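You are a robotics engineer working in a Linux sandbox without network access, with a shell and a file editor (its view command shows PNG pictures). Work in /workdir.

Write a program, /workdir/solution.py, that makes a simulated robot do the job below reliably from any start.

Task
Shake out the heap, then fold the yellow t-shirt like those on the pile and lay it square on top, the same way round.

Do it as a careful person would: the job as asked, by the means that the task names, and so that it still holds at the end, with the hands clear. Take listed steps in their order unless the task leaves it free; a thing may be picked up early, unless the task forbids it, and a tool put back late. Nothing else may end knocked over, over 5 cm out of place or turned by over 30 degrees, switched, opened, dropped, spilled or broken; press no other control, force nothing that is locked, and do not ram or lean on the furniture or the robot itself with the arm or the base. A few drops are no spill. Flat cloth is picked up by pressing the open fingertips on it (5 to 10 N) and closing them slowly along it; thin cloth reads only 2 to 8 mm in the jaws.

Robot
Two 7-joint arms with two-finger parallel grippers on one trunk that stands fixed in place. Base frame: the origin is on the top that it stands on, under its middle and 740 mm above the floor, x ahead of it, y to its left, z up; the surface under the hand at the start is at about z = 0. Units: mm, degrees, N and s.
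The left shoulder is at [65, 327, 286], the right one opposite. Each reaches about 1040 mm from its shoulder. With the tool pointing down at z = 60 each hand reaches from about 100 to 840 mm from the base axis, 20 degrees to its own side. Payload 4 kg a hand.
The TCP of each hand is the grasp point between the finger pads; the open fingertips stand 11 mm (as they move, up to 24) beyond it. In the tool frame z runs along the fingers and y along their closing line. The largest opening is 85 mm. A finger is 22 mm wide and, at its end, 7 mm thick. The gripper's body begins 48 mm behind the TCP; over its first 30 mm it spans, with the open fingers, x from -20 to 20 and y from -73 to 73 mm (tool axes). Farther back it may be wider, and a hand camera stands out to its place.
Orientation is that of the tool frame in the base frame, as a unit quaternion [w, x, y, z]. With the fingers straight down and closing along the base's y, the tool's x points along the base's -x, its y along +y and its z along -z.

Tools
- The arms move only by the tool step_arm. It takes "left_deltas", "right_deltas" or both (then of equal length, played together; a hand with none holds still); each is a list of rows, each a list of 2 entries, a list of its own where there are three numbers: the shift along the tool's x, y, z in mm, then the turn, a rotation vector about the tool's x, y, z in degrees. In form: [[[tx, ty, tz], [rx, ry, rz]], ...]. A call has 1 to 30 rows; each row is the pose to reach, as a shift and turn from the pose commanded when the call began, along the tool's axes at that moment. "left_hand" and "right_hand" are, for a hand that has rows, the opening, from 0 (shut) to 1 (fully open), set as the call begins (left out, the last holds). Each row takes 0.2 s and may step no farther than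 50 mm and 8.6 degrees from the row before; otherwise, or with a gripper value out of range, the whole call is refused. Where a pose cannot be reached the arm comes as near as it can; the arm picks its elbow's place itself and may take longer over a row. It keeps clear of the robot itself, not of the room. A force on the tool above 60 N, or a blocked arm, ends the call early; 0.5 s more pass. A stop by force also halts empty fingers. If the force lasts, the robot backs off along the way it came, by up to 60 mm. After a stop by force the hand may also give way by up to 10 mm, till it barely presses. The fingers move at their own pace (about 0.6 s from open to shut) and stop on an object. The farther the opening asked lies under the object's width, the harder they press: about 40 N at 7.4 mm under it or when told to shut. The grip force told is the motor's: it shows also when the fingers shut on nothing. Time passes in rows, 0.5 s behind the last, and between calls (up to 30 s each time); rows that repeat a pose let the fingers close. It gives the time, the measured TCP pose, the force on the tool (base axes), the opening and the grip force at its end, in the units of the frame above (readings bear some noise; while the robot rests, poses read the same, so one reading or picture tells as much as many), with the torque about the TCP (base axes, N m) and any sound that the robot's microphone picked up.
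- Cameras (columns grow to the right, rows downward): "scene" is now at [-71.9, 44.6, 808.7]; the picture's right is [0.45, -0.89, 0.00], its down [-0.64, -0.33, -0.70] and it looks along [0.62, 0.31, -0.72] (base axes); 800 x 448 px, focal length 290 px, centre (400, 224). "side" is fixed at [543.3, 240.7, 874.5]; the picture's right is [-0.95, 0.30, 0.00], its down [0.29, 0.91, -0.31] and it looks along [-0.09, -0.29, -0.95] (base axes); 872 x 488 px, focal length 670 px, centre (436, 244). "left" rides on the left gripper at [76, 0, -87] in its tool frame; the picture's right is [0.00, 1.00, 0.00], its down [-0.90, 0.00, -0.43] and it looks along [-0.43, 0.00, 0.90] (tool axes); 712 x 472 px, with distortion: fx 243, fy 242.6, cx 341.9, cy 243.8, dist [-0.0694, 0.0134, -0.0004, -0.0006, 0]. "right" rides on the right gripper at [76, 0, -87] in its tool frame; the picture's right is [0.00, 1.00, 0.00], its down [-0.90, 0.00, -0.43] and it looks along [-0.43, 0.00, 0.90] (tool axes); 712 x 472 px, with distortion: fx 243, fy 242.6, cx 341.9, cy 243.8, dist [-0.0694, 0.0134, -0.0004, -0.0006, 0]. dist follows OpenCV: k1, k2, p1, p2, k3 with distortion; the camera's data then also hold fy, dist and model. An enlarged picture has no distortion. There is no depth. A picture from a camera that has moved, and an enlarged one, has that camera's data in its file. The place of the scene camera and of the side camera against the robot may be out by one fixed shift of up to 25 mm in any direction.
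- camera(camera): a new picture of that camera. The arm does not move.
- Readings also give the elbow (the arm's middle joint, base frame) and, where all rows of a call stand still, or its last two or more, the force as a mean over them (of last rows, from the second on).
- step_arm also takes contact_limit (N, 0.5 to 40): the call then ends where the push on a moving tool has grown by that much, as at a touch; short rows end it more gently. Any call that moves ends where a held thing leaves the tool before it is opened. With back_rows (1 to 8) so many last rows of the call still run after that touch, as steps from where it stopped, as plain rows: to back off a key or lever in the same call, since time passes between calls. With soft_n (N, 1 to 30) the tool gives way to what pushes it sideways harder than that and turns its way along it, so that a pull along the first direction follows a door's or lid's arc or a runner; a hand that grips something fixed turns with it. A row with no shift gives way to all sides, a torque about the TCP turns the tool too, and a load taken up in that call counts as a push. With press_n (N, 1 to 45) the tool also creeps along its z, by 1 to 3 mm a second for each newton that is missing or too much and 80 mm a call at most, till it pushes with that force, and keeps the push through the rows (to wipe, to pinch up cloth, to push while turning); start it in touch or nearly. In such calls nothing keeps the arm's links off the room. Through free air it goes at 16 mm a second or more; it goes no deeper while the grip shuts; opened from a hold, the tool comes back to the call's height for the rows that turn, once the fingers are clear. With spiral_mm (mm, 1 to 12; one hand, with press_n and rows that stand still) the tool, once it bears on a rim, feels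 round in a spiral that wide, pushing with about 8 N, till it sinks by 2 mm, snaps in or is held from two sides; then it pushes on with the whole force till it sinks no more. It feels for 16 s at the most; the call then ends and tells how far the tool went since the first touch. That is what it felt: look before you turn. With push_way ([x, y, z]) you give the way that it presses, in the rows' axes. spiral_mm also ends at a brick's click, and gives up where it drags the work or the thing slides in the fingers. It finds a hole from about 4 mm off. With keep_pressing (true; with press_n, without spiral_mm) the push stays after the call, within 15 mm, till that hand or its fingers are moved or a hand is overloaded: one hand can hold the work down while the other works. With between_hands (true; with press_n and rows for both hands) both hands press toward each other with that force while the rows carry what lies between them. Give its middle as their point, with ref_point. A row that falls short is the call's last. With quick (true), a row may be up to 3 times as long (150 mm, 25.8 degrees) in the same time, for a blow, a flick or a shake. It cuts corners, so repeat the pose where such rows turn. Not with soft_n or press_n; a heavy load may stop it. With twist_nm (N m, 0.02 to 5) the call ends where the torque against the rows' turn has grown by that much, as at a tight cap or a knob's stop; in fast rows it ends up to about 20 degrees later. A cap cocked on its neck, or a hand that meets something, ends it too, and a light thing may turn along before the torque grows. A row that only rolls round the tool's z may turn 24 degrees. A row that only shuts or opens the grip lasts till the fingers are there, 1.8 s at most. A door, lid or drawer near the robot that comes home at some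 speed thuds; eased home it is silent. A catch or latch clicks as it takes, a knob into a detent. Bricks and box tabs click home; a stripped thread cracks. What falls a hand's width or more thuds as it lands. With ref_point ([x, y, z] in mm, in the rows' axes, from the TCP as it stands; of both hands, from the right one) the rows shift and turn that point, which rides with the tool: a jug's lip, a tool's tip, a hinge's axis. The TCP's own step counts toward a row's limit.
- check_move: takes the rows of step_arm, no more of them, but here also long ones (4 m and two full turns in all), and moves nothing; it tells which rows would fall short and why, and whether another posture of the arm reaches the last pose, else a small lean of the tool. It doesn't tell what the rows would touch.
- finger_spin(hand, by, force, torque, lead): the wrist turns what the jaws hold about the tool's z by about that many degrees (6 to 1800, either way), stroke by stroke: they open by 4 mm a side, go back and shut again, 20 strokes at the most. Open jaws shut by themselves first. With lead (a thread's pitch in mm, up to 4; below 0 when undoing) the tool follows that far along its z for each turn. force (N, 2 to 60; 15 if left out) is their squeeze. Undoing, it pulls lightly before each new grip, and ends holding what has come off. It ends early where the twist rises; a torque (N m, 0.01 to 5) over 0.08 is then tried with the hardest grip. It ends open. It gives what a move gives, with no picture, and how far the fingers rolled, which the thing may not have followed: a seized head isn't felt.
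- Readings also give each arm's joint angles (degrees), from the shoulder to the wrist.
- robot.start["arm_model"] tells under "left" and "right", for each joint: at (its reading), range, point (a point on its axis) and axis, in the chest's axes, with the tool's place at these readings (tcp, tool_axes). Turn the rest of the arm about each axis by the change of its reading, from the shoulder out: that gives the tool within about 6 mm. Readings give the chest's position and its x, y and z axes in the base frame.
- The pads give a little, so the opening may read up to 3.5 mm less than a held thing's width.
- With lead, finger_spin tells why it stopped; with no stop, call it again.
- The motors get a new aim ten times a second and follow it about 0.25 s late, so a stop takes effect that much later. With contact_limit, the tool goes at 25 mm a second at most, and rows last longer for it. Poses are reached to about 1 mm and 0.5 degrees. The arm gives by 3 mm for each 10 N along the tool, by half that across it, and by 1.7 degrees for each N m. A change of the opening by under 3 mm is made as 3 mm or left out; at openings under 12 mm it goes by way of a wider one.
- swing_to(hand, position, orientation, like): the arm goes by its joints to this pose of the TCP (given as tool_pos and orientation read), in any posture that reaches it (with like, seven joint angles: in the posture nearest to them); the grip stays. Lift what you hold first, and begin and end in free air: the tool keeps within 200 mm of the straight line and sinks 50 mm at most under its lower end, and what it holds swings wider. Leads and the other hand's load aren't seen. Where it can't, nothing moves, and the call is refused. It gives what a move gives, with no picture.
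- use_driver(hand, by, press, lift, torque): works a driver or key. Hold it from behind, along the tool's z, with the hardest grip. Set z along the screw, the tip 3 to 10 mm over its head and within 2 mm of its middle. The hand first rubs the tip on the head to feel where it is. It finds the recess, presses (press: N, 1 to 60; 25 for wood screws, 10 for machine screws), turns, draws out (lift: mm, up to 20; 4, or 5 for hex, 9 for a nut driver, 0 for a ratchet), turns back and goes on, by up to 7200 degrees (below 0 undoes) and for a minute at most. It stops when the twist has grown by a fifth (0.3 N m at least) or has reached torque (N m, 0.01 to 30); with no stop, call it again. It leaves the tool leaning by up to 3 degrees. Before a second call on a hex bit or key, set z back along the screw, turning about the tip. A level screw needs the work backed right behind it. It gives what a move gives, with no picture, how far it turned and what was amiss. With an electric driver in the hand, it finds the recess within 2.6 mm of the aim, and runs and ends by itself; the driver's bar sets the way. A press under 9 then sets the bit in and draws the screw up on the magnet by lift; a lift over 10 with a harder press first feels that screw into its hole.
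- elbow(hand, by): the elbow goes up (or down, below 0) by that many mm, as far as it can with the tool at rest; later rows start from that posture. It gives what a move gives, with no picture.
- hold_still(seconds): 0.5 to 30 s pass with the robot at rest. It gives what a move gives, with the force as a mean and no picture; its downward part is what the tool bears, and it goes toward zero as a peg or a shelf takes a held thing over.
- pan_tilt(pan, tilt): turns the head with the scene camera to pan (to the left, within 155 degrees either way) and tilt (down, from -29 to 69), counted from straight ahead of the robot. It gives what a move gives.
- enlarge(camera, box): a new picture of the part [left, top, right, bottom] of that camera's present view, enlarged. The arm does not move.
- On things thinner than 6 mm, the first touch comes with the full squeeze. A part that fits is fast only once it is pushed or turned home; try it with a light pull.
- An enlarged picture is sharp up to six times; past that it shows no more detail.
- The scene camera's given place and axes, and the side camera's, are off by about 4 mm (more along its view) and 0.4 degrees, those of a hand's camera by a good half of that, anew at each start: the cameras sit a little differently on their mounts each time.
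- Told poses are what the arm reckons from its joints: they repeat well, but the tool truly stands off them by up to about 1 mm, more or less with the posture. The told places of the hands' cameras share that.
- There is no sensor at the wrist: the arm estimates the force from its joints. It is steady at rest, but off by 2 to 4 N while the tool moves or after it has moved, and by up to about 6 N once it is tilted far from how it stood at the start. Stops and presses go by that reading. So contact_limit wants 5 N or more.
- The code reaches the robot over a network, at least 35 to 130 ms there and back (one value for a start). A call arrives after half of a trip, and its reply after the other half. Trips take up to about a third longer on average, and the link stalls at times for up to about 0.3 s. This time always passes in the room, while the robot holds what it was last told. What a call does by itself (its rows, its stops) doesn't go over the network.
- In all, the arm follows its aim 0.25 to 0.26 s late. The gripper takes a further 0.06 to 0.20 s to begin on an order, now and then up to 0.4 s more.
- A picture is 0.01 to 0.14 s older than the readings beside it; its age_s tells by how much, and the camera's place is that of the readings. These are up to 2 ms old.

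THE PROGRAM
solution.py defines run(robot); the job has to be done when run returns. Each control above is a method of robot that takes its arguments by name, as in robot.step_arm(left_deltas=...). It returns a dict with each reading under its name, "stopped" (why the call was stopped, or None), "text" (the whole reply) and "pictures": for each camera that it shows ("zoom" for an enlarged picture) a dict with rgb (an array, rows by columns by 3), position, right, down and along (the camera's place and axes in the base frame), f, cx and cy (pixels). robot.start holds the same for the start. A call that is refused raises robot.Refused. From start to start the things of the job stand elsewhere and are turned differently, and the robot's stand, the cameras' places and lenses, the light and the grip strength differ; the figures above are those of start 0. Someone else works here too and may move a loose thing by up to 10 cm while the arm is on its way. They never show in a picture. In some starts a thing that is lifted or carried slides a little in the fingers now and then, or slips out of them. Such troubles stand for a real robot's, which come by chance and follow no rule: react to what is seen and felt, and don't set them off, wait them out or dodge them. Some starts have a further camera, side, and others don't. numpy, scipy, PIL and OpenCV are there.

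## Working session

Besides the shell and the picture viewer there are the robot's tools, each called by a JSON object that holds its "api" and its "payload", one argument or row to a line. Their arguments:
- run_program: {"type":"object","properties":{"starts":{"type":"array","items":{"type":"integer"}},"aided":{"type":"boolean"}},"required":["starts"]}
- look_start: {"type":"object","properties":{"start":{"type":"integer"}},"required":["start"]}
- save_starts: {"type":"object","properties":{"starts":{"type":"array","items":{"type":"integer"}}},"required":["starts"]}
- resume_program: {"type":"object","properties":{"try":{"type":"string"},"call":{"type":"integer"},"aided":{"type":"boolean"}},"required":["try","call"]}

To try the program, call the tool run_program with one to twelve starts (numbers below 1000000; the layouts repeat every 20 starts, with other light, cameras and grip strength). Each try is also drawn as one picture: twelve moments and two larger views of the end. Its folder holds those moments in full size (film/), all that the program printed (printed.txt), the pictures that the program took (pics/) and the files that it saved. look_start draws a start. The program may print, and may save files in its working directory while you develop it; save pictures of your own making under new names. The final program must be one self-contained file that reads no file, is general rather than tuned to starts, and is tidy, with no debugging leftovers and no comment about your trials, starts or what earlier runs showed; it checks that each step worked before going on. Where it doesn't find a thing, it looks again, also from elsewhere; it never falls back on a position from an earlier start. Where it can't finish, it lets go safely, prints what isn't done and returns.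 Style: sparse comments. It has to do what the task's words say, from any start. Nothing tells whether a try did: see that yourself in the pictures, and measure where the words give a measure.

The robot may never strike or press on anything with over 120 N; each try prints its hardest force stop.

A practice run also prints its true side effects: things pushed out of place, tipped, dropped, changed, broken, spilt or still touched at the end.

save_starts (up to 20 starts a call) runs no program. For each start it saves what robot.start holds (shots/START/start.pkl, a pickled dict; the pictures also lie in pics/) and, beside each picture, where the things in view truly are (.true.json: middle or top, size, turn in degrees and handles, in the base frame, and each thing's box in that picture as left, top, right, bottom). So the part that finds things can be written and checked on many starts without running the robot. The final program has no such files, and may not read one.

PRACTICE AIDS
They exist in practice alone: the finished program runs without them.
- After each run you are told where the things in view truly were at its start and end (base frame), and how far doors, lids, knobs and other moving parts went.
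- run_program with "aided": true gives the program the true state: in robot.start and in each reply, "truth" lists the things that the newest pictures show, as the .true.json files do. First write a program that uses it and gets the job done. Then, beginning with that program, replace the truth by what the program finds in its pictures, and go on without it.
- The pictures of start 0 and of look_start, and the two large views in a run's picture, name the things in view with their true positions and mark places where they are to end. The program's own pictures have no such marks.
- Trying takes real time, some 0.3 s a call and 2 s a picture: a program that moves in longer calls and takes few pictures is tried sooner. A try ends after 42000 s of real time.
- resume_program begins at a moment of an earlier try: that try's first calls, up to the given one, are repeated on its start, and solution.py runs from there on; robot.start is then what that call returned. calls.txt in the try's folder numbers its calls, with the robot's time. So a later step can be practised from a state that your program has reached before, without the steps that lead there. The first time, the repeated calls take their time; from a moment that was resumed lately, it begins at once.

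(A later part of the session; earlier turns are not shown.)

```bash
cd /workdir && cat src/job.py
```

```text
# ---------------------------------------------------------------- the job

ALONG_CREASE = 194.0, 20.0  # where the collar end's hand and the other one hold the halved shirt
# The hands' way over the pile that doubles both sides under: toward the held side, and above the pile's top.
TUCK = np.array([(110, 385), (0, 270), (-143, 215), (-55, 125), (55, 36), (88, 20)], float)
CRAMPED = 28.0  # where room is short, the farthest point lies this much nearer and higher
PARTS = [vec(x, y) for x in np.linspace(-BODY, BODY, 6) for y in np.linspace(0, 440, 7)] + [vec(-260, 350), vec(260, 350)]
WEIGHT = [point for point in Grid((0, MIDDLE), 300, 55).xy.reshape(-1, 2) if FLAT.outside(point) < 0]
RIM = np.vstack([np.linspace(a, b, int(norm(b - a) / 40) + 1, endpoint=False) for a, b in zip(OUTLINE, np.roll(OUTLINE, 1, 0))])
DRAG, SLIDE = 520.0, 30.0
PATIENCE = 900.0  # seconds
PATIENCE = 600.0  #DEV


class Stuck(Exception):
    pass


def middle(poses):
    return (poses[LEFT][:2] + poses[RIGHT][:2]) / 2


def apart(poses):
    return poses[LEFT][:2] - poses[RIGHT][:2]


def abreast(poses, centre, z, span, turn=0.0):
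    """Both hands on a level line, turned with it from these poses; when close together, their wrists lean apart."""
    line, splay = way(bearing(apart(poses)) + turn), np.clip((290 - span) / 10, 0, 10)
    return {h: pose(centre + s * line * span / 2, z, poses[h][3] + turn, -s * line * splay) for h, s in zip(HANDS, (1, -1))}


class Folder:
    def __init__(self, robot):
        self.arms = Arms(robot)
        self.room, self.plans = None, {}
        self.gripping, self.corner = set(), dict.fromkeys(HANDS)  # the corner that each hand is taken to hold, if any
        self.over_pile, self.held_on, self.lays = False, False, 0

    # ---- looking

    def survey(self):
        arms = self.arms
        for hand in HANDS:
            arms.swing(hand, arms.plain(hand, arms.shoulder[hand][:2] + (330, 0), 420))
        arms.now = arms.robot.pan_tilt(pan=0, tilt=55)
        pics = [arms.picture('scene')]
        for x, y in ((330, 300), (640, 200), (400, 520), (450, 130)):
            arms.move({LEFT: arms.viewpoint(LEFT, vec(x, y), 450), RIGHT: arms.viewpoint(RIGHT, vec(x, -y), 450)}, step=100)
            pics += [arms.picture(hand) for hand in HANDS]
            if len(pics) >= 5:
                self.room = Room(find_table(pics), arms)
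                pile = find_pile(pics, self.room.inside)
                if pile is not None:
                    self.room.top = pile.height + 15
                    self.note_pile(pile)
                    return pics
        raise Stuck('the pile was not found')

    def feel_pile(self):
        """Takes the pile's height from a light touch."""
        arms, pile = self.arms, self.room.pile
        hand = self.nearest_hand(pile.frame.origin)
        spot = arms.plain(hand, pile.frame.origin, pile.height + 35)
        self.go({hand: at_height(spot, 250), OTHER[hand]: self.rest(OTHER[hand])}, {hand: spot}, step=70, grip={hand: 0})
        if not arms.move({hand: arms.at(hand, z=8)}, contact_limit=6):
            self.room.top = arms.tip(hand)[2]
        log('felt', arms.tip(hand), arms.force(hand))  #DEV
        self.go({hand: arms.at(hand, z=250)}, step=100)

    def note_pile(self, pile):
        self.room.put_pile(pile)
        self.plans = {}
        log('pile', pile.frame.origin, round(bearing(pile.frame.y)), pile.size, pile.height, 'table', self.room.offsets, bearing(self.room.normals[0]))  #DEV

    def view(self, centre, aside=130):
        """Pictures from above this place, by the hands that are free."""
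        arms, pics = self.arms, []
        if self.gripping:
            (holder,) = self.gripping
            hand = OTHER[holder]
            centre = centre + 50 * unit(centre - arms.pose[holder][:2])
            stops = [{hand: arms.viewpoint(hand, centre + k * way(arms.heading(hand, centre)), beside=arms.pose[holder])} for k in (-110, 70)]
        else:
            stops = [{h: arms.viewpoint(h, centre + (0, aside * s)) for h, s in zip(HANDS, (1, -1))}]
        for stop in stops:
            self.go(stop, step=100, grip={h: 85 for h in stop})
            pics += [arms.picture(hand) for hand in stop]
        self.watch_pile(pics)
        return pics

    def look(self, centre, z=3):
        sight = Sight(self.view(centre), self.room, centre, z)
        dump(sight)  #DEV
        if len(sight.points) < 500:
            raise Lost('the shirt is not where it was laid')
        return sight

    def watch_pile(self, pics):
        """Finds the pile anew if bare table shows where it stood."""
        pile = self.room.pile
        grid = Grid(pile.frame.origin, 170, 4)
        top = pile.distance(grid.xy) < -12
        views = [look_down(pic, grid, pile.height) for pic in pics]
        bare = [(top & seen & ~solid(yellow(rgb), 1)).sum() / top.sum() for rgb, seen in views if seen[top].mean() > .6]
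        if bare and min(bare) > .06 and not self.gripping:
            self.measure_pile()

    def view_pile(self):
        """Pictures from above the pile's two sides."""
        arms, frame = self.arms, self.room.pile.frame
        near = self.nearest_hand(frame.origin)
        pics = []
        self.go({OTHER[near]: self.rest(OTHER[near])}, step=100)
        for aside in (-110, 110):
            self.go({near: arms.viewpoint(near, frame(aside, 0), 340)}, step=100, grip={near: 85})
            pics.append(arms.picture(near))
        return pics

    def measure_pile(self):
        old = self.room.pile
        pile = find_pile(self.view_pile(), self.room.inside, old)
        log('pile now', *([pile.frame.origin, round(bearing(pile.frame.y), 1), pile.size, pile.height] if pile else []))  #DEV
        if pile is not None and np.abs(pile.size - old.size).max() < 16:
            if norm(pile.frame.origin - old.frame.origin) > 20:
                self.note_pile(pile)
            self.room.pile = pile

    # ---- gripping

    def nearest_hand(self, xy):
        return min(HANDS, key=lambda h: self.room.cost(('low', h), xy) + norm(xy - self.room.bases[h]) / 100)

    def rest(self, hand):
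        return self.arms.plain(hand, self.room.rest(hand), 330)

    def go(self, *ways, **options):
        """A move that keeps above the pile and clear of the other arm, and makes sure that the cloth is still held."""
        arms, fine, at = self.arms, [], dict(self.arms.pose)
        for goal in ways:
            path = [{h: at[h] + (p - at[h]) * k for h, p in goal.items()} for k in np.linspace(0, 1, 25)[1:-1]]
            low = [w for w in path if any(p[2] < self.room.floor(p[:2]) for p in w.values())]
            fine += [{h: at_height(p, max(p[2], self.room.floor(p[:2]))) for h, p in w.items()} for w in low[:-1:4] + low[-1:] + [goal]]
            at.update(goal)
        if arms.least_gap({}, *fine) < min(2, arms.gap({}) - 3):
            log('   gap', arms.least_gap({}, *fine), arms.pose, fine[-1], [f.name for f in traceback.extract_stack()[-4:-1]])  #DEV
            raise Lost('the arms would meet')
        arrived = arms.move(*fine, **options)
        held = {h for h in self.gripping if arms.width(h) > 1}
        if held != self.gripping:
            self.gripping = held
            raise Lost('the cloth slipped out')
        if not arrived and 'contact_limit' not in options:
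            raise Lost('a hand did not get there')

    def wrist(self, hand, yaws, xy, turn=0.0, later=None):
        """Of these yaws, the one that leaves the wrist most room here and, turned, at a later place; and its largest twist."""
        now = self.arms.heading(hand, xy)
        then = now if later is None else self.arms.heading(hand, later)
        yaws = [now + wrap(yaw - now) + k for yaw in yaws for k in (0, -360, 360)]
        twist, yaw = min((max(abs(y - now) + 10, abs(y + turn - then)), y) for y in yaws)
        return np.clip(yaw, now - WRIST_PLAY, now + WRIST_PLAY), twist

    def stance(self, hand, xy, yaws, turn=0.0, later=None, lean=(0, 0)):
        """The pose for a pinch with both fingertips level."""
        heading, (yaw, _) = self.arms.heading(hand, xy), self.wrist(hand, yaws, xy, turn, later)
        for share in np.linspace(0, 1, 7):
            facing = yaw + share * wrap(heading - yaw, 180)
            p = pose(xy, 0, facing, way(facing) * (way(facing) @ lean))
            reaching = self.arms.reaching_lean(hand, p, facing, 14 + 36 * share)
            if reaching is not None:
                return pose(xy, 0, facing, reaching)
        return pose(xy, 0, heading)

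    def pinch(self, spots, inward, thickness=3.0, opening=OPENING):
        """Presses the open fingertips on the cloth and shuts them; a hand that misses tries farther inward."""
        arms = self.arms
        for hand in spots:
            self.corner[hand] = None
            arms.settle(hand, 70)
        for _ in range(3):
            self.go({h: at_height(p, max(85 + thickness, .5 * arms.pose[h][2])) for h, p in spots.items()},
                    step=100, grip={h: opening for h in spots})
            for hand in spots:
                arms.settle(hand, 45)
            if min(self.room.pile.distance(p[:2]) for p in spots.values()) < 50:
                self.go({h: arms.at(h, z=max(self.room.top + 18, thickness + 20)) for h in spots})
                self.go({h: arms.at(h, z=thickness + 1) for h in spots}, contact_limit=10)
            else:
                self.go({h: arms.at(h, z=thickness + 14) for h in spots}, {h: arms.at(h, z=thickness + 1) for h in spots})
            for _ in range(4):
                arms.move(*[{h: arms.at(h, z=arms.tip(h)[2]) for h in spots}] * 2, press_n=7)
                if all(arms.tip(h)[2] < 6 or arms.force(h)[2] > 3 for h in spots):
                    break
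            arms.move(*[{h: arms.at(h, z=arms.tip(h)[2]) for h in spots}] * 3, press_n=7, grip={h: 0 for h in spots})
            arms.move({h: arms.at(h, z=arms.tip(h)[2] + 6) for h in spots})
            self.gripping |= {h for h in spots if arms.width(h) > 1}
            spots = {h: pose(p[:2] + inward[h] * 8, 0, p[3], p[4:]) for h, p in spots.items() if h not in self.gripping}
            if not spots:
                return
            self.go({h: arms.at(h, z=arms.pose[h][2] + 50) for h in spots})
        raise Lost('the cloth could not be pinched')

    def release(self, hands=HANDS, slide=0, opening=36, rise=3):
        """Opens the jaws; a slide then unrolls the edge that they held."""
        arms = self.arms
        self.gripping -= set(hands)
        arms.move(grip={h: opening for h in hands})
        slid = {h: arms.at(h, arms.pose[h][:2] + slide, arms.pose[h][2] + rise) for h in hands}
        away = unit(apart(arms.pose)) * np.clip(280 - self.span(), 0, 120)
        ends = [{h: p + pose(away * (share - (h == RIGHT)), 90, 0) for h, p in slid.items()} for share in (.5, 0, 1)]
        self.go(slid, min(ends, key=lambda end: sum(self.room.cost(('high', h), p[:2]) for h, p in end.items()) // 3))

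    def drop(self, hand):
        self.gripping.remove(hand)
        self.arms.move(grip={hand: 85})

    def span(self):
        return norm(apart(self.arms.pose))

    def pair(self, centre, z, span, turn=0.0):
        return abreast(self.arms.pose, centre, z, span, turn)

    def carry(self, centre, z, span, line):
        """Lifts what both hands hold, and takes it to this place and line."""
        start, first = middle(self.arms.pose), max(self.span(), 260)
        turn = wrap(bearing(line) - 90) - wrap(bearing(apart(self.arms.pose)) - 90)
        shares = zip((0, .2, .4, .6, .8, 1), (.35, .65, .85, 1, 1, 1))
        self.go(*[self.pair(start + (centre - start) * k, z * up, first + (span - first) * k, turn * k) for k, up in shares], step=70)
        for hand in HANDS:
            self.arms.raise_elbow(hand)

    # ---- from a heap to an open shirt

    def take_heap(self, xy):
        """Looks again from nearer, and takes the top of the heap."""
        arms, hand = self.arms, min(HANDS, key=lambda h: self.room.cost(('low', h), xy) + 3 * (h == LEFT))
        self.go({hand: arms.viewpoint(hand, xy, 330), OTHER[hand]: self.rest(OTHER[hand])}, step=100)
        pics = [arms.picture(hand)]
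        self.watch_pile(pics)
        sight = Sight(pics, self.room, xy, 35, 300)
        if len(sight.points) < 1000:
            raise Lost('the heap is not where it was')
        xy = sight.points.mean(0)
        self.go({hand: pose(xy, 170, arms.heading(RIGHT, xy)), OTHER[hand]: self.rest(OTHER[hand])}, step=100)
        for z in (62, 30):
            self.go({hand: arms.at(hand, z=z)}, grip={hand: 60})
            arms.move(grip={hand: 0})
            arms.move({hand: arms.at(hand, z=z + 40)})
            if arms.width(hand) > 1:
                self.gripping.add(hand)
                return
            arms.move(grip={hand: 60})
        raise Lost('the heap could not be taken')

    def take_corner(self, corners):
        """Pinches one of these corners with one hand, if either can."""
        options = [(self.room.cost(('pinch', h), c.place) + c.flaw + 6 * (c.point[1] > MIDDLE), h, c) for c in corners for h in HANDS]
        cost, hand, corner = min(options, key=lambda option: option[0], default=(np.inf, None, None))
        if cost < 24:
            self.go({OTHER[hand]: self.rest(OTHER[hand])}, step=100)
            self.pinch({hand: self.stance(hand, corner.place, bearing(corner.inward) + vec(0, 180))}, {hand: corner.inward}, 4, 42)
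            self.corner[hand] = corner.point

    def take_middle(self, sight, centre, crease=vec(1, 0)):
        """Pinches the cloth near this place with one hand, with the jaws across the crease."""
        depth = ndi.distance_transform_edt(sight.cloth)[sight.cloth] * sight.grid.res
        centre = centre + crease * self.room.chance.uniform(-35, 35)
        costs = {h: self.room.cost(('pinch', h), sight.points) + 3 * short(depth, 24) + (norm(sight.points - centre) / 30) ** 2 for h in HANDS}
        hand = min(HANDS, key=lambda h: costs[h].min() + 3 * (h == LEFT))
        spot = sight.points[costs[hand].argmin()]
        self.go({OTHER[hand]: self.rest(OTHER[hand])}, step=100)
        self.pinch({hand: self.stance(hand, spot, bearing(crease) + vec(0, 180))}, {hand: unit(sight.points.mean(0) - spot)}, 14, 46)

    def take_anywhere(self):
        """Takes the shirt from wherever it lies, on the table or on the pile."""
        arms, room, on_pile = self.arms, self.room, self.over_pile
        centre, self.over_pile = room.pile.frame.origin, False
        for place in [centre] if on_pile else np.array([(480, 0), (480, 330), (400, -380), (680, 0), (250, 0)]):
            points = Sight(self.view(place, 170), room, place, 15, 560).points
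            if len(points) > (4000 if on_pile else 1000):
                sight = self.look(points.mean(0), 10)
                return self.take_middle(sight, sight.points.mean(0))
        if not on_pile:
            raise Stuck('the shirt is not on the table')
        hand = self.nearest_hand(centre)
< truncated lines 287-425 >
...rowding(vec(left.place, 0), vec(right.place, 0)) + left.flaw + right.flaw + 15 * min(np.abs(hung.y))
                cost += 5 * (hung.origin[1] < 100)
                pairs.append((cost, left, right, hung))
        for cost, left, right, hung in sorted(pairs, key=lambda pair: pair[0])[:4]:
            far = max(HEM, ARM, key=lambda p: hung.local(p * [0, 1])[0])
            for up, (a, b), flaw in ((True, WAIST, 0), (False, (far, far * [-1, 1]), 22)):
                if cost + flaw < min([option[0] for option in options] + [45]):
                    sense = hung.sense * shirt.frame.sense * (1 if up == face_up else -1)
                    more, lay = self.plan(left.point, right.point, [sense], [(a, b), (b, a)])
                    options.append((cost + flaw + more, left, right, lay, up))
        options.sort(key=lambda option: option[0])
        log('   pairs', *[f'{o[0]:.1f}{o[1].point}{o[2].point}{o[4]:d}' for o in options[:5]])  #DEV
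        at_best, _ = self.plan(ARM, ARM * [-1, 1], (1, -1), [WAIST, WAIST[::-1]])
        return options[0][1:] if options and options[0][0] < at_best + 40 else None

    # ---- folding

    def collar_hand(self):
        return LEFT if self.room.pile.frame.y[1] > 0 else RIGHT

    def crease(self, frame, side, x, shift=0.0):
        """Both hands' places on a line along the frame's y, x to this side of its middle."""
        top = self.collar_hand()
        return {h: frame(0, y + shift) + across(frame.y) * side * x for h, y in zip((top, OTHER[top]), ALONG_CREASE)}

    def tuck_cost(self, side, far=TUCK[2, 0] + CRAMPED):
        frame = self.room.pile.frame
        high, low = (self.crease(frame, side, x, -MIDDLE / 2) for x in (far, 110))
        return sum(.2 * self.room.cost(('high', h), high[h]) + self.room.cost(('high', h), low[h]) * .3 for h in HANDS) + 3 * (across(frame.y)[0] * side > 0)

    def halve(self, shirt):
        """Takes the shirt up by its waist and lays it with the collar half on top; None if that cannot be done yet."""
        frame, waist = shirt.frame, shirt.waist()
        if waist is None:
            return None
        left, right = sorted(waist, key=lambda hold: -hold.place[1])
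        level = Frame(vec(0, MIDDLE), vec(frame.sense, 0), vec(0, 1))
        plans = []
        for side in (1, -1):
            spots, sense = self.crease(level, side * frame.sense, SIDE_CREASE), hanging(left.point, right.point).sense * frame.sense
            cost, lay = self.plan(left.point, right.point, [sense], [(spots[LEFT], spots[RIGHT])])
            plans.append((cost + self.tuck_cost(side), lay))
        lay = min(plans, key=lambda plan: plan[0])[1]
        log('   halve', round(self.reach_cost(left.place, right.place), 1), *[round(c, 1) for c, _ in plans])  #DEV
        if lay is None or self.reach_cost(left.place, right.place) > 20:
            return None
        self.let_go(shirt.lay)
        self.take_pair(left, right, lay)
        self.spread(lay, MIDDLE + 3, norm(left.point - right.point), shake=25)
        return lay

    def tuck_plan(self, frame, length, side, facings, splays, roll, cramped):
        """The cost of stacking by this side, the poses for the pinch, the way to above the pile, and the way down."""
        arms, pile, top = self.arms, self.room.pile.frame, self.collar_hand()
        turn, starts = wrap(bearing(pile.y) - bearing(frame.y)), self.crease(frame, side, SIDE_CREASE)
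        path = TUCK + cramped * (np.arange(len(TUCK)) == 2)[:, None]
        cost, spots, tuck = self.reach_cost(starts[LEFT], starts[RIGHT]) + self.tuck_cost(side, path[2, 0]) + sum(splays) / 3 + cramped / 20, {}, [{} for _ in path]
        for hand, facing, splay, inward in zip((top, OTHER[top]), facings, splays, (-1, 1)):
            # The pinch at the collar end must stay nearly upright to catch both layers.
            yaw, lean = bearing(frame.y) + facing, 5 if hand == top else splay
            places = [self.crease(pile, side, x, 5 - length / 2 - inward * 3)[hand] for x, _ in path]
            spots[hand] = self.stance(hand, starts[hand] + inward * frame.y * (lean - 5) / 3, [yaw], turn, places[-1], inward * lean * frame.y)
            cost += (wrap(spots[hand][3] - yaw) / 10) ** 2
            for poses, xy, (_, z) in zip(tuck, places, path):
                p = pose(xy + inward * pile.y * (lean - 5) / 3, self.room.top + z, spots[hand][3] + turn, inward * splay * pile.y)
                p = arms.rolled(hand, p, pile.y) if roll else p
                poses[hand] = aim = arms.reachable(hand, p)
                kink = norm(orientation(aim).inv().apply(vec(pile.y, 0)) - orientation(spots[hand]).inv().apply(vec(frame.y, 0)))
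                cost += ((aim[3] - p[3]) / 14) ** 2 + norm(aim[4:]) / 100 + kink * (6 if z > 100 else 14)
                # Cloth hangs to the side that the fingers lean to.
                aim[:2] -= pile.x * (pile.x @ aim[4:]) * min(p[2] / 600, .35)
            cost += norm(np.diff([poses[hand][4:] for poses in tuck], axis=0)).sum() / 80
            slid = tuck[-1][hand] + pose(across(pile.y) * side * SLIDE, 0, 0)
            cost += short(min(arms.from_mast(hand, p) for p in (tuck[2][hand], slid)), 25)
        start, span = middle(spots) - across(frame.y) * side * 50, norm(apart(spots))
        carry = [abreast(spots, start, 250, span)]
        carry += [abreast(spots, start + (middle(tuck[0]) - start) * k, tuck[0][top][2] + 15, span, turn * k) for k in np.linspace(0, 1, 6)[:-1]]
        return cost, side, spots, carry + tuck[:1], tuck

    def stack(self, frame, length):
        """Takes both layers at one side's crease, and doubles both sides under as it lays the shirt on the pile."""
        arms, pile, top = self.arms, self.room.pile, self.collar_hand()
        choices = itertools.product((1, -1), itertools.product((0, 180), repeat=2), ((8, 7), (8, 12), (8, 17), (18, 17)), (False, True), (0, CRAMPED))
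        best = 100, None
        for cost, side, spots, carry, tuck in sorted((self.tuck_plan(frame, length, *choice) for choice in choices), key=lambda plan: plan[0]):
            if cost < best[0]:
                gap = arms.least_gap(spots, *carry, *tuck)
                best = min(best, (cost + short(gap, 30) + 100 * (gap < 4), side, spots, carry, tuck), key=lambda plan: plan[0])
        if best[1] is None:
            return False
        cost, side, spots, carry, tuck = best
        log('   stack', round(cost, 1), 'side', side, 'gap', round(arms.least_gap(spots, *carry, *tuck)), 'mast', [round(arms.from_mast(h, t[h])) for t in (tuck[2], tuck[-1]) for h in HANDS], *spots.values(), '|', *tuck[2].values(), '|', *tuck[-1].values())  #DEV
        log('   kinks', top, *[(np.round([np.degrees(np.arcsin(pointing(t[h][4:])[:2] @ y)) for t, y in [(spots, frame.y)] + [(t, pile.frame.y) for t in tuck]]), np.round([t[h][4:] @ pile.frame.x for t in tuck])) for h in (top, OTHER[top])], 'z', tuck[2][top][2] - self.room.top)  #DEV
        self.pinch(spots, {top: -frame.y, OTHER[top]: frame.y}, thickness=6)
        self.go(*carry, step=70)
        self.over_pile = True
        for hand in HANDS:
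            arms.raise_elbow(hand)
        self.go(*tuck[:1] * 3, *tuck[1:3], step=30)
        self.go(*tuck[3:], step=34)
        self.release(slide=across(pile.frame.y) * side * SLIDE, opening=28, rise=1)
        self.pat()
        return True

    def pat(self):
        """Presses down the two corners at which the creases cross."""
        arms, frame = self.arms, self.room.pile.frame
        hand = self.nearest_hand(frame(0, -80))
        self.go({OTHER[hand]: self.rest(OTHER[hand])}, step=100)
        for x in (-82, 82):
            spots = [at_height(self.stance(hand, frame(x, -85), bearing(frame.x) + turns), self.room.top + 14) for turns in (vec(0, 180), vec(90, 270))]
            spot = max(spots, key=lambda p: min(arms.from_mast(hand, p), 25))
            self.go({hand: at_height(spot, self.room.top + 80)}, step=70, grip={hand: 30})
            self.go({hand: spot}, {hand: spot}, step=25)
            self.go({hand: at_height(spot, self.room.top + 80)})

    def stacked(self):
        """Whether the pile is now higher by one shirt, square, hardly larger, and smooth on top."""
        pile, pics = self.room.pile, self.view_pile()
        stack = find_pile(pics, self.room.inside, Pile(*pile.frame.origin, bearing(pile.frame.y), *pile.size, pile.height + 18))
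        if stack is None:
            log('stack none')  #DEV
            return False
        turn, offset = wrap(bearing(stack.frame.y) - bearing(pile.frame.y)), pile.frame.local(stack.frame.origin)
        ridges = np.mean([ridge_area(pic, stack, min(stack.height, self.room.top + 23)) for pic in pics])
        log('stack', offset, round(turn, 1), stack.size, stack.height, 'mark', stack.frame.local(stack.mark), 'out', round(stack.sticking_out), 'ridges', ridges)  #DEV
        ridges += 1000 * (self.arms.now['time'] < 238)  #DEV
        square = (stack.height > self.room.top + 4 and abs(turn) < 10 and (stack.size < pile.size + 31).all() and np.abs(offset).max() < 22
                  and abs(stack.frame.local(stack.mark)[0]) < 28 and stack.sticking_out < 18)
        if square and ridges > 450 and self.arms.now['time'] > .6 * PATIENCE:
            raise Stuck('the stacked shirt is not quite smooth')
        return square and ridges <= 450

    # ---- the whole job

    def shake_out(self):
        """From a hold by one hand, goes from end to end until the hands have a sleeve and the hem, and lays the shirt out by them."""
        self.over_pile, self.lays = False, 0
        while len(self.gripping) == 1:
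            (hand,) = self.gripping
            self.take_tail()
            if self.corner[hand] is SHOULDER and len(self.gripping) == 2:
                self.drop(hand)
        shirt = self.spread_by_ends(max(HANDS, key=lambda h: self.corner[h][1]))
        return shirt, shirt.face_up()

    def take_anew(self, shirt):
        """Gets one hand on a sure corner, or else on the shirt's middle; a hold is not kept twice running."""
        holds = self.holds(shirt)
        held = [hold for hold in holds if hold.hand and hold.flaw < 3 and shirt.fit > .9]
        self.held_on = bool(held) and not self.held_on
        if self.held_on:
            self.corner[held[0].hand] = held[0].point
            return
        self.let_go(shirt.lay)
        self.take_corner([hold for hold in holds if not hold.hand and (hold.point[1] < 50 or hold.flat and hold.point[1] > MIDDLE)])
        if not self.gripping:
            centre = shirt.flap(vec(0, MIDDLE))(0, MIDDLE) if shirt.fit > .85 else shirt.sight.points.mean(0)
            self.take_middle(shirt.sight, centre, shirt.lay.y)

    def advance(self, shirt, face_up):
        """One more step from the way the shirt lies; gives the way it lies then, or None once it is on the pile."""
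        log('shirt fit', round(shirt.fit, 2), *shirt.grips, 'up', face_up, *[f'{h.point}{h.hand or ("" if h.flat else "e")}' for h in self.holds(shirt)])  #DEV
        lay = self.halve(shirt) if face_up else None
        if lay is not None:
            self.measure_pile()
            halved = Halved(self.look(lay(100, 0), 6), lay)
            if halved.neat() and self.stack(halved.frame, halved.length):
                return None
            self.vary()
            shirt = Shirt(halved.sight, lay, norm(WAIST[0] - WAIST[1]), tuple(WAIST))
            face_up = shirt.face_up()
        self.lays += 1
        choice = self.best_pair(shirt, face_up) if self.lays <= 3 else None
        if choice is None:
            self.vary()
            self.take_anew(shirt)
            return self.shake_out()
        left, right, lay, up = choice
        if not (left.hand or right.hand):
            self.let_go(shirt.lay)
        depth = hanging(left.point, right.point).local(OUTLINE)[:, 0].max()
        self.take_pair(left, right, lay)
        self.corner = {h: hold.point if hold.flaw < 3 else None for h, hold in zip(HANDS, (left, right))}
        taut = left.flat and right.flat and self.span() > norm(left.point - right.point) - 30
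        span = self.spread(lay, depth, self.span() if taut else None)
        shirt = Shirt(self.look(lay(depth / 2, 0)), lay, span, (left.point, right.point))
        return shirt, shirt.face_up(up)

    def vary(self):
        """Lets chance into the plans, so that what has failed is not repeated in just the same way."""
        self.room.whim, self.plans = min(self.room.whim + 2, 8), {}

    def recover(self):
        """Brings the arms back to their usual posture, with at most one of them holding the shirt."""
        arms = self.arms
        self.vary()
        self.gripping = {h for h in self.gripping if arms.width(h) > 1}
        if len(self.gripping) == 2:
            hand = max(HANDS, key=arms.swivel)
            self.gripping.remove(hand)
            arms.move(grip={hand: 45})
        away = unit(apart(arms.pose)) * np.clip((300 - self.span()) / 2, 0, 70)
        arms.move({h: p + pose(away if h == LEFT else -away, max(280 - p[2], 0), 0) for h, p in arms.pose.items()}, step=70)
        for hand in sorted(HANDS, key=lambda h: -arms.least_gap({}, {h: self.rest(h)})):
            if hand not in self.gripping or arms.swivel(hand) > 45:
                arms.move({hand: self.rest(hand)}, step=70)
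            arms.settle(hand, 45)

    def work(self):
        heap = Sight(self.survey()[1:], self.room, (450, 0), 35, 700).points
        felt, state = False, None
        while True:
            try:
                if self.over_pile and not self.gripping and self.stacked():
                    return
                if self.arms.now['time'] > PATIENCE:
                    raise Stuck('the shirt is not folded and stacked')
                if not felt:
                    felt = True
                    self.feel_pile()
                if len(heap) > 1000:
                    heap, centre = [], heap.mean(0)
                    self.take_heap(centre)
                if not (state or self.gripping):
                    self.take_anywhere()
                state = self.advance(*state) if state else self.shake_out()
            except (Lost, self.arms.robot.Refused) as trouble:
                log('LOST', trouble)  #DEV
                state = None
                self.recover()

    def withdraw(self):
        """Puts down whatever is still held, and takes the hands clear one after the other."""
        arms, held = self.arms, list(self.gripping)
        self.gripping = set()
        if held:
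            arms.move({h: arms.at(h, z=min(arms.pose[h][2], 120)) for h in held}, contact_limit=15)
            arms.move(grip={h: 60 for h in held})
        for hand in HANDS:
            arms.move({hand: arms.at(hand, z=max(arms.pose[hand][2], 250))}, {hand: self.rest(hand)}, step=100)


def run(robot):
    robot = Logged(robot)  #DEV
    folder = Folder(robot)
    try:
        folder.work()
    except Stuck as trouble:
        print('Not done:', trouble)
    folder.withdraw()
```

```bash
cd /workdir && sed -n 285,430p src/job.py
```

```text
            raise Stuck('the shirt is not on the table')
        hand = self.nearest_hand(centre)
        self.go({OTHER[hand]: self.rest(OTHER[hand])}, step=100)
        self.pinch({hand: self.stance(hand, centre, [arms.heading(hand, centre)])}, {hand: room.pile.frame.x * 3}, room.top + 10, 46)
        self.go({hand: arms.at(hand, z=390)}, step=70)

    def take_tail(self):
        """Lifts the shirt and draws it out on the table, then pinches the end that trails last."""
        arms, room, (hand,) = self.arms, self.room, self.gripping
        known = self.corner[hand]
        # Taking the end with the same hand changes which of them gets the sleeve.
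        keep = hand if known is None or known[1] > MIDDLE else OTHER[hand]
        hold_on = known is not None and self.plan_ends(keep)[0] < self.plan_ends(OTHER[keep])[0] + 20
        takers = HANDS if known is None else [OTHER[hand] if hold_on else hand]
        top, low, tails = (390, 110, (240, 330)) if known is None else (590, 210, (130, 270))
        end, tails = vec(0, DRAG, low), [vec(0, y, 0) for y in tails]
        spots = [(('alone', hand), vec(0, 0), 1), (('alone', hand), end, .5), (('low', hand), end, .5)]
        spots += [('flat', vec(x, y), .15) for x in (-110, -40, 40, 110) for y in np.linspace(tails[0][1] - 70, DRAG, 6)]
        pairs = [(end, tail) if hand == LEFT else (tail, end) for tail in tails] if hold_on else []
        plans = {h: room.place(spots + [(('pinch', h), tail, 1) for tail in tails], pairs, [1]) for h in takers}
        taker = min(plans, key=lambda h: plans[h][0] + 8 * (h == LEFT))
        line = plans[taker][1]
        log('plan tail', hand, taker, round(plans[taker][0], 1), line.origin, round(bearing(line.y)))  #DEV
        yaws = bearing(line.y) + vec(0, 180)
        yaw, _ = self.wrist(hand, yaws[:1] - 90 if known is None else yaws, line(0, 0), later=line(0, DRAG))
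        self.go({hand: arms.at(hand, z=max(arms.pose[hand][2], top * .6)), OTHER[hand]: self.rest(OTHER[hand])},
                {hand: pose(line(0, 0), top, yaw)}, step=70, grip={OTHER[hand]: 85})
        arms.raise_elbow(hand)
        # The tip trails only if it is dragged as it lands.
        self.go({hand: arms.at(hand, line(0, 330), top - 160)}, {hand: arms.at(hand, line(0, DRAG), low)})
        if not hold_on:
            self.drop(hand)
        other, centre = arms.pose[hand] if hold_on else self.rest(OTHER[taker]), line.place(np.mean(tails, 0)[:2])
        self.go({taker: arms.viewpoint(taker, centre, 280, other), OTHER[taker]: other}, step=100)
        sight = Sight([arms.picture(taker)], room, centre, 6, 300)
        dump(sight)  #DEV
        points = sight.points[line.local(sight.points)[:, 1] < DRAG - (170 if hold_on else 50)]
        if len(points) < 100:
            self.corner[hand] = None
            raise Lost('no end of the shirt lies within reach')
        far = norm(points - line(0, DRAG)) - 4 * np.maximum(room.cost(('pinch', taker), points) - 20, 0)
        spot, inward, _ = sight.end(points[far.argmax()])
        stances = [self.stance(taker, spot, options) for options in (yaws, yaws[:1], yaws[1:])]
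        self.pinch({taker: max(stances, key=lambda p: min(arms.gap({taker: at_height(p, 100)}), 30))}, {taker: inward}, thickness=5, opening=46)
        self.corner[taker] = SHOULDER if known is None else HEM if known[1] > MIDDLE else SLEEVE

    def stretch(self, z):
        """Draws the held edge taut; gives the span at which it hangs straight."""
        self.go(self.pair(middle(self.arms.pose), z, 590), step=25, contact_limit=6)
        return np.clip(self.span() - 14 - .25 * max(self.span() - 430, 0), 250, 530)

    def shake(self, z, span, size):
        centre, flick = middle(self.arms.pose), across(unit(apart(self.arms.pose))) * size
        up, down = self.pair(centre + flick, z + 1.2 * size, span - 10), self.pair(centre - flick, z - size / 3, span - 10)
        self.go(up, down, down, up, up, down, down, up, up, self.pair(centre, z, span), step=140)

    def spread(self, lay, depth, span=None, shake=45, keep=None):
        """Shakes the held shirt out and draws it down along the frame's -x, so that it trails flat; gives the span."""
        z = depth + 45
        self.carry(lay(depth * .6, 0), z, span or max(self.span() - 20, 260), lay.y)
        if span is None:
            self.shake(z, self.stretch(z), shake)
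            span = self.stretch(z)
        else:
            self.shake(z, span, shake)
        log('span', round(span))  #DEV
        self.go(self.pair(lay(depth + 50, 0), depth + 10, span), step=70)
        slack = span - max(span - 400, 0) / 7
        low = max(10, self.room.floor(np.linspace(lay(10, -span / 2), lay(10, span / 2), 30)).max())
        self.go(self.pair(lay(25, 0), low + 12, slack), self.pair(lay(0, 0), low, slack))
        self.release([h for h in HANDS if h != keep], slide=-lay.x * 42)
        return span

    def plan(self, left, right, senses, then, sag=0):
        """Where to lay the shirt by these two points, so that one of the pairs in then can be taken next; and the cost."""
        key = str((left, right, senses, then))
        if key not in self.plans:
            hung, half = hanging(left, right), norm(left - right) / 2
            depth = hung.local(OUTLINE)[:, 0].max() + sag

            def laid(point):
                x, y = hung.local(point)
                return vec(abs(x + sag * max(1 - (y / half) ** 4, 0)) - PLEAT, y, 0)

            def place(pair):
                hands = [((kind, h), p, 1) for kind, places in (('low', low), ('high', high), ('pinch', pair)) for h, p in zip(HANDS, places)]
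                return self.room.place(spots + hands, [low, high, pair], senses)

            low, high = ([vec(x, s * half, z) for s in (1, -1)] for x, z in ((-20, 10), (depth + 50, depth + 10)))
            spots = [('lie', laid(point), .25 if point[1] < 330 else .12) for point in PARTS]
            spots += [('over', laid(point), 1 / len(WEIGHT)) for point in WEIGHT]
            spots += [('rim', laid(point), .3 if abs(point[0]) < 210 else .1) for point in RIM]
            spots += [('taut', vec(x, y), .3) for x in (-25, 10) for y in np.linspace(-half - 20, half + 20, 9)]
            self.plans[key] = min((place([laid(point) for point in pair]) for pair in then), key=lambda plan: plan[0])
        return self.plans[key]

    def plan_ends(self, keep):
        """The lay by a sleeve, which this hand keeps for the next one, and by the hem's far corner."""
        grips = [SLEEVE if h == keep else HEM * [-1, 1] for h in HANDS]
        return self.plan(*grips, (1, -1), [[SLEEVE if h == keep else ARM * [-1, 1] for h in HANDS]], sag=50)

    def spread_by_ends(self, keep):
        cost, lay = self.plan_ends(keep)
        log('plan ends', keep, round(cost, 1), lay.origin, round(bearing(lay.x)), lay.sense)  #DEV
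        span = self.spread(lay, 370, keep=keep)
        return Shirt(self.look(lay(160, 0)), lay, span)

    def reach_cost(self, left, right):
        return sum(self.room.cost(('pinch', h), xy) for h, xy in zip(HANDS, (left, right))) + self.room.crowding(vec(left, 0), vec(right, 0))

    def holds(self, shirt):
        return shirt.holds({h: self.arms.pose[h][:2] for h in self.gripping}) if shirt.fit > .8 else []

    def let_go(self, lay):
        if self.gripping:
            self.release(list(self.gripping), slide=-lay.x * 42)

    def take_pair(self, left, right, lay):
        """Pinches two holds, with the jaws across the line between them."""
        line, half = bearing(left.place - right.place), norm(left.point - right.point) / 2
        turn = wrap(bearing(lay.y) - 90) - wrap(line - 90)
        holds = {h: (hold, lay(0, s * half)) for h, hold, s in zip(HANDS, (left, right), (1, -1)) if hold.hand is None}
        options = []
        for yaws in itertools.product((line, line + 180), repeat=len(holds)):
            choice = [(h, hold.place, [yaw], turn, later) for (h, (hold, later)), yaw in zip(holds.items(), yaws)]
            spots = {h: self.stance(h, *rest) for h, *rest in choice}
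            twists = vec(*[self.wrist(h, yaw, xy, *rest)[1] for h, xy, yaw, *rest in choice])
            options.append((twists.sum() / 100 + short(-twists, -WRIST_PLAY).sum() / 4 + short(self.arms.gap(spots), 35), spots))
        spots = min(options, key=lambda option: option[0])[1]
        flat = all(hold.flat for hold, _ in holds.values())
        self.pinch(spots, {h: hold.inward for h, (hold, _) in holds.items()}, *((3, OPENING) if flat else (5, 44)))

    def best_pair(self, shirt, face_up):
        """The two holds by which the shirt is best laid again, the frame for that, and whether it will lie face up."""
        pairs, options = [], []
        for left, right in itertools.permutations(self.holds(shirt), 2):
            hung = hanging(left.point, right.point)
            free = all(hung.local(w)[0] > 0 and single(hung, w, 30) for w in WAIST)
            if left.hand != RIGHT and right.hand != LEFT and norm(left.point - right.point) > 295 and free:
                cost = sum(self.room.cost(('pinch', h), hold.place) for h, hold in zip(HANDS, (left, right)) if hold.hand is None)
                cost += self.room.crowding(vec(left.place, 0), vec(right.place, 0)) + left.flaw + right.flaw + 15 * min(np.abs(hung.y))
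                cost += 5 * (hung.origin[1] < 100)
                pairs.append((cost, left, right, hung))
        for cost, left, right, hung in sorted(pairs, key=lambda pair: pair[0])[:4]:
            far = max(HEM, ARM, key=lambda p: hung.local(p * [0, 1])[0])
            for up, (a, b), flaw in ((True, WAIST, 0), (False, (far, far * [-1, 1]), 22)):
```

```bash
cd /workdir && cat src/head.py src/room.py; cat tools/allsim.sh tools/story.sh
```

```text
import collections
import itertools

import cv2
import numpy as np
from scipy import ndimage as ndi, optimize, stats
from scipy.spatial.transform import Rotation as Rot

UP = np.array([0.0, 0.0, 1.0])


def vec(*parts):
    return np.hstack(parts).astype(float)


def norm(v):
    return np.linalg.norm(v, axis=-1)


def unit(v):
    return np.asarray(v, float) / (norm(v) + 1e-9)


def way(degrees):
    return np.array([np.cos(np.radians(degrees)), np.sin(np.radians(degrees))])


def bearing(v):
    return np.degrees(np.arctan2(v[1], v[0]))


def across(v):
    return np.array([-v[1], v[0]])


def wrap(degrees, span=360.0):
    return (degrees + span / 2) % span - span / 2


# ---------------------------------------------------------------- table and pile

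class Frame:
    """Level axes, of either handedness."""

    def __init__(self, origin, x, y):
        self.origin, self.x, self.y, self.axes = origin, x, y, np.array([x, y])
        self.sense = np.sign(across(x) @ y)

    def __call__(self, x, y):
        return self.origin + x * self.x + y * self.y

    def place(self, xy):
        return self.origin + xy @ self.axes

    def local(self, xy):
        return (xy - self.origin) @ self.axes.T


class Pile:
    """A box whose frame has y toward the collar."""

    def __init__(self, x, y, heading, width, length, height):
        self.frame = Frame(vec(x, y), way(heading - 90), way(heading))
        self.size, self.height = vec(width, length), height
        self.mark, self.sticking_out = None, 0.0

    def distance(self, xy):
        beyond = np.abs(self.frame.local(xy)) - self.size / 2
        return norm(np.maximum(beyond, 0)) + np.minimum(beyond.max(-1), 0)

    def sight_gap(self, eye, xy, z=0.0):
        """How far the lines from the eye to these places at height z pass beside the pile."""
        levels = (eye[2] - np.linspace(8, self.height, 4)) / (eye[2] - z)
        return np.min([self.distance(eye[:2] + (xy - eye[:2]) * k) for k in levels], 0)


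def solid(mask, radius):
    return morph(ndi.binary_fill_holes(morph(mask, cv2.MORPH_CLOSE, radius)), cv2.MORPH_OPEN, 1)


def ink(rgb, cloth, res):
    """How strongly each cell of the cloth is printed on: darker and greyer than the cloth around it."""
    usual = cv2.medianBlur(rgb, 2 * int(22 / res) + 1).astype(np.float32) + 5
    rgb = rgb.astype(np.float32) + 5
    greyer = cv2.GaussianBlur(rgb[..., 2] / rgb[..., 0] - usual[..., 2] / usual[..., 0], (0, 0), 2.5 / res)
    darker = 1 - rgb[..., 0] / usual[..., 0]
    return morph(cloth, cv2.MORPH_ERODE, 9 / res) * np.clip((darker - .04) / .06, 0, 1) * np.clip((greyer - .005 - .15 * darker) / .015, 0, 1)


def find_pile(pics, inside, old=None):
    """The folded pile: the squarest yellow thing on the table, with the print at the end away from its collar."""
    grid = Grid((350, 0), 800, 4) if old is None else Grid(old.frame.origin, 280, 4)
    views = [look_down(pic, grid, 35) for pic in pics]
    shown = sum(seen * 1.0 for _, seen in views)
    cloth = sum((solid(yellow(rgb), 1) & seen) * 1.0 for rgb, seen in views) > .7 * shown
    depth = ndi.distance_transform_edt(solid(cloth & (inside(grid.xy) > 0), 1)) * grid.res
    cores, count = ndi.label(depth > 65)
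    best = (.8, None)
    for core in range(1, count + 1):
        blob = (ndi.distance_transform_edt(cores != core) * grid.res < 90) & (depth > 0)
        box = cv2.minAreaRect(grid.xy[morph(blob, cv2.MORPH_OPEN, 4)].astype(np.float32))
        if min(box[1]) > 165:
            best = max(best, (blob.sum() * grid.res ** 2 / np.prod(np.add(box[1], grid.res)), box), key=lambda b: b[0])
    if best[1] is None:
        return None
    centre, (length, width), heading = best[1]
    return fit_pile(pics, Pile(*centre, heading, width, length, 40 if old is None else old.height))


def fit_pile(pics, guess):
    """Takes the height from the print's parallax, the box from its outline, and the way round from the print's place."""
    grid = Grid(guess.frame.origin, 240, 2)
    rims, prints = [], []
    for pic in filter(on_hand, pics):
        eye = vec(pic['position'])
        rgb, seen = look_down(pic, grid, guess.height)
        cloth = solid(yellow(rgb), 2)
        rim = grid.xy[cloth & ~morph(cloth, cv2.MORPH_ERODE, 1) & morph(seen, cv2.MORPH_ERODE, 3)][::3]
        rims.append((eye, rim[np.abs(guess.sight_gap(eye, rim, guess.height)) < 25]))
        top = guess.distance(grid.xy) < -5
        if (cloth & seen)[top].mean() > .85:
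            prints.append((eye, cv2.GaussianBlur(ink(rgb, cloth & seen & top, grid.res), (0, 0), 1.2)))
    if not prints or sum(len(rim) for _, rim in rims) < 100 or max(p.sum() for _, p in prints) < 5:
        return None

    def printed(z):
        cells = [grid.cell(eye[:2] + (grid.xy - eye[:2]) * (eye[2] - guess.height) / (eye[2] - z)) for eye, _ in prints]
        return np.array([cv2.remap(p, c.astype(np.float32), None, cv2.INTER_LINEAR) for (_, p), c in zip(prints, cells)])

    def agreement(z):
        layers = printed(z)
        return (layers.sum(0) ** 2).sum() / (layers ** 2).sum()

    def misfit(p):
        return vec(*[Pile(*p, height).sight_gap(eye, rim, guess.height) for eye, rim in rims])

    height = guess.height if len(prints) < 2 else max(np.arange(16, 90, 2.0), key=agreement)
    start = vec(guess.frame.origin, bearing(guess.frame.y), guess.size)
    x, y, heading, width, length = box = optimize.least_squares(misfit, start, loss='cauchy', f_scale=5, max_nfev=25).x
    mark = grid.xy.reshape(-1, 2)[cv2.GaussianBlur(printed(height).sum(0), (0, 0), 12).argmax()]
    quarter = int(np.round(wrap(bearing(vec(x, y) - mark) - heading) / 90))
    pile = Pile(x, y, heading + 90 * quarter, *((length, width) if quarter % 2 else (width, length)), height)
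    pile.mark, pile.sticking_out = mark, np.percentile(misfit(box), 99)
    return pile


def ridge_area(pic, pile, z):
    """The area of narrow shadows on the pile's top, away from its collar and its print."""
    grid = Grid(pile.frame.origin, 140, 2, bearing(pile.frame.x))
    rgb, seen = look_down(pic, grid, z)
    cloth = solid(yellow(rgb), 2) & seen
    printed = morph(cv2.GaussianBlur(ink(rgb, cloth, grid.res), (0, 0), 1) > .25, cv2.MORPH_DILATE, 3)
    plain = morph(cloth, cv2.MORPH_ERODE, 3) & ~printed & (pile.distance(grid.xy) < -6) & (pile.frame.local(grid.xy)[..., 1] < 30)
    shade = cv2.GaussianBlur(np.log(rgb[..., 0].astype(np.float32) + 5), (0, 0), 1)
    return (cv2.morphologyEx(shade, cv2.MORPH_BLACKHAT, disc(6))[plain] > .08).sum() * grid.res ** 2


def short(value, wanted):
    return (np.maximum(wanted - value, 0) / 10) ** 2


def crossing(line):
    """What it costs to have the left hand this far from the right one."""
    return short(-abs(wrap(bearing(line) - 90)), -45 - norm(line) / 12) * 2


class Room:
    """The free table, as maps of what it costs to put cloth or a hand at each place."""

    def __init__(self, table, arms):
        self.normals, self.offsets = table
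        self.arms, self.bases = arms, {h: arms.shoulder[h][:2] for h in HANDS}
        self.grid = Grid((300, 0), 1250, 5)
        self.pile, self.top, self.maps = None, 0.0, {}
        self.whim, self.chance = 0.0, np.random.default_rng(0)

    def inside(self, xy):
        return (self.offsets - xy @ self.normals.T).min(-1)

    def rest(self, hand):
        return self.bases[hand] + way(25 if hand == LEFT else -25) * 410

    def put_pile(self, pile):
        self.pile, xy = pile, self.grid.xy
        edge, beside, mast = self.inside(xy), pile.distance(xy), norm(xy)
        out = {h: norm(xy - self.bases[h]) for h in HANDS}
        posts = np.minimum(mast - 10, np.minimum(*out.values())) - 48
        roomy = .004 * (short(edge, 90) + short(beside, 110))
        maps = {'lie': .07 * short(edge, 5) + .3 * short(edge, -110) + short(beside, 5) + .5 * short(posts, 0) + roomy,
                'flat': short(edge, 8) + short(beside, 22) + short(posts, 15) + roomy,
                'over': np.clip((20 - edge) / 50, 0, 1) / .06,
                'taut': short(beside, 22) + short(posts, 0),
                'rim': short(beside, 32)}
        for h in HANDS:
            aside = np.abs(bearing((xy - self.bases[h]).T).T)
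            body = short(mast, 170) + short(out[OTHER[h]], 160) + short(out[h], 170) + 9 * short(-aside, -66)
            maps['high', h] = body + .03 * short(-out[h], -720)
            resting = np.linspace(self.bases[OTHER[h]], self.rest(OTHER[h]), 6)
            maps['alone', h] = maps['high', h] + .3 * short(np.min([norm(xy - p) for p in resting], 0), 200)
            maps['low', h] = body + .05 * short(out[h], 260) + .05 * short(-out[h], -730) + .05 * short(beside, 35)
            maps['pinch', h] = (body + .08 * short(out[h], 270) + .08 * short(-out[h], -700) + short(-out[h], -820)
                                + short(edge, 30) + short(beside, 48) + roomy)
        self.maps = {kind: values.astype(np.float32) for kind, values in maps.items()}

    def cost(self, kind, xy):
        column, row = np.clip(np.round(self.grid.cell(xy)).astype(int), 0, 2 * self.grid.n).T
        return self.maps[kind][row, column]

    def crowding(self, left, right):
        """What it costs to have the fingertips at these two points, coming from above."""
        yaw = bearing(left - right)
        gaps = [self.arms.gap({LEFT: pose(left, z, wrap(yaw)), RIGHT: pose(right, z, wrap(yaw + 180))}) for z in (left[2], max(left[2], 200))]
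        return crossing((left - right)[:2]) + .6 * short(gaps[0], 50) + 100 * (min(gaps) < 10)

    def place(self, spots, pairs, senses):
        """The cheapest frame and its cost, for a list of (map, point, weight) and pairs of places of the two hands in it."""
        n, options = self.grid.n, []
        for angle, sense in itertools.product(np.arange(0, 360, 5.0), senses):
            axes = np.array([-sense * across(way(angle)), way(angle)])
            if sum(crossing((left - right)[:2] @ axes) for left, right in pairs) > 30:
                continue
            sums = [self.whim * self.chance.random(), 0]
            for kind, point, weight in spots:
                column, row = n + np.round(point[:2] @ axes / self.grid.res).astype(int)
                sums[kind == 'over'] += weight * self.maps[kind][row - 110:row + 111:2, column - 70:column + 91:2]
            # A shirt slides off once enough of it hangs over the table's edge.
            total = sums[0] + sums[1] ** 3
            row, column = np.unravel_index(total.argmin(), total.shape)
            options.append((total.min(), Frame(self.grid.place((n - 70 + 2 * column, n - 110 + 2 * row)), *axes)))
        best = np.inf, None
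        for cost, frame in sorted(options, key=lambda option: option[0]):
            if cost < best[0]:
                cost += sum(self.crowding(*[vec(frame.place(p[:2]), p[2]) for p in pair]) for pair in pairs)
                best = min(best, (cost, frame), key=lambda option: option[0])
        return best

    def floor(self, xy):
        """The lowest safe height of the fingertips."""
        return np.interp(self.pile.distance(xy), [18, 30], [self.top + 14, -30])


#!/bin/bash
# usage: allsim.sh list...
export OMP_NUM_THREADS=1 OPENBLAS_NUM_THREADS=1
cd /workdir; printf '%s\n' "$@" | xargs -P2 -n1 python tools/sim.py 2>&1 | grep -v '^Not done' | cut -c1-420
#!/bin/bash
# story of a run with times
awk '/^  #/{ if (match($0,/t=[0-9.]+/)) t=substr($0,RSTART+2,RLENGTH-2); if ($0 ~ /camera (left|right)/) last=$1; next} !/sight|   ink|neck|letters|kinks|^pile|^felt/{print t, last, $0}' runs/$1/log.txt | cut -c1-${2:-170}
```

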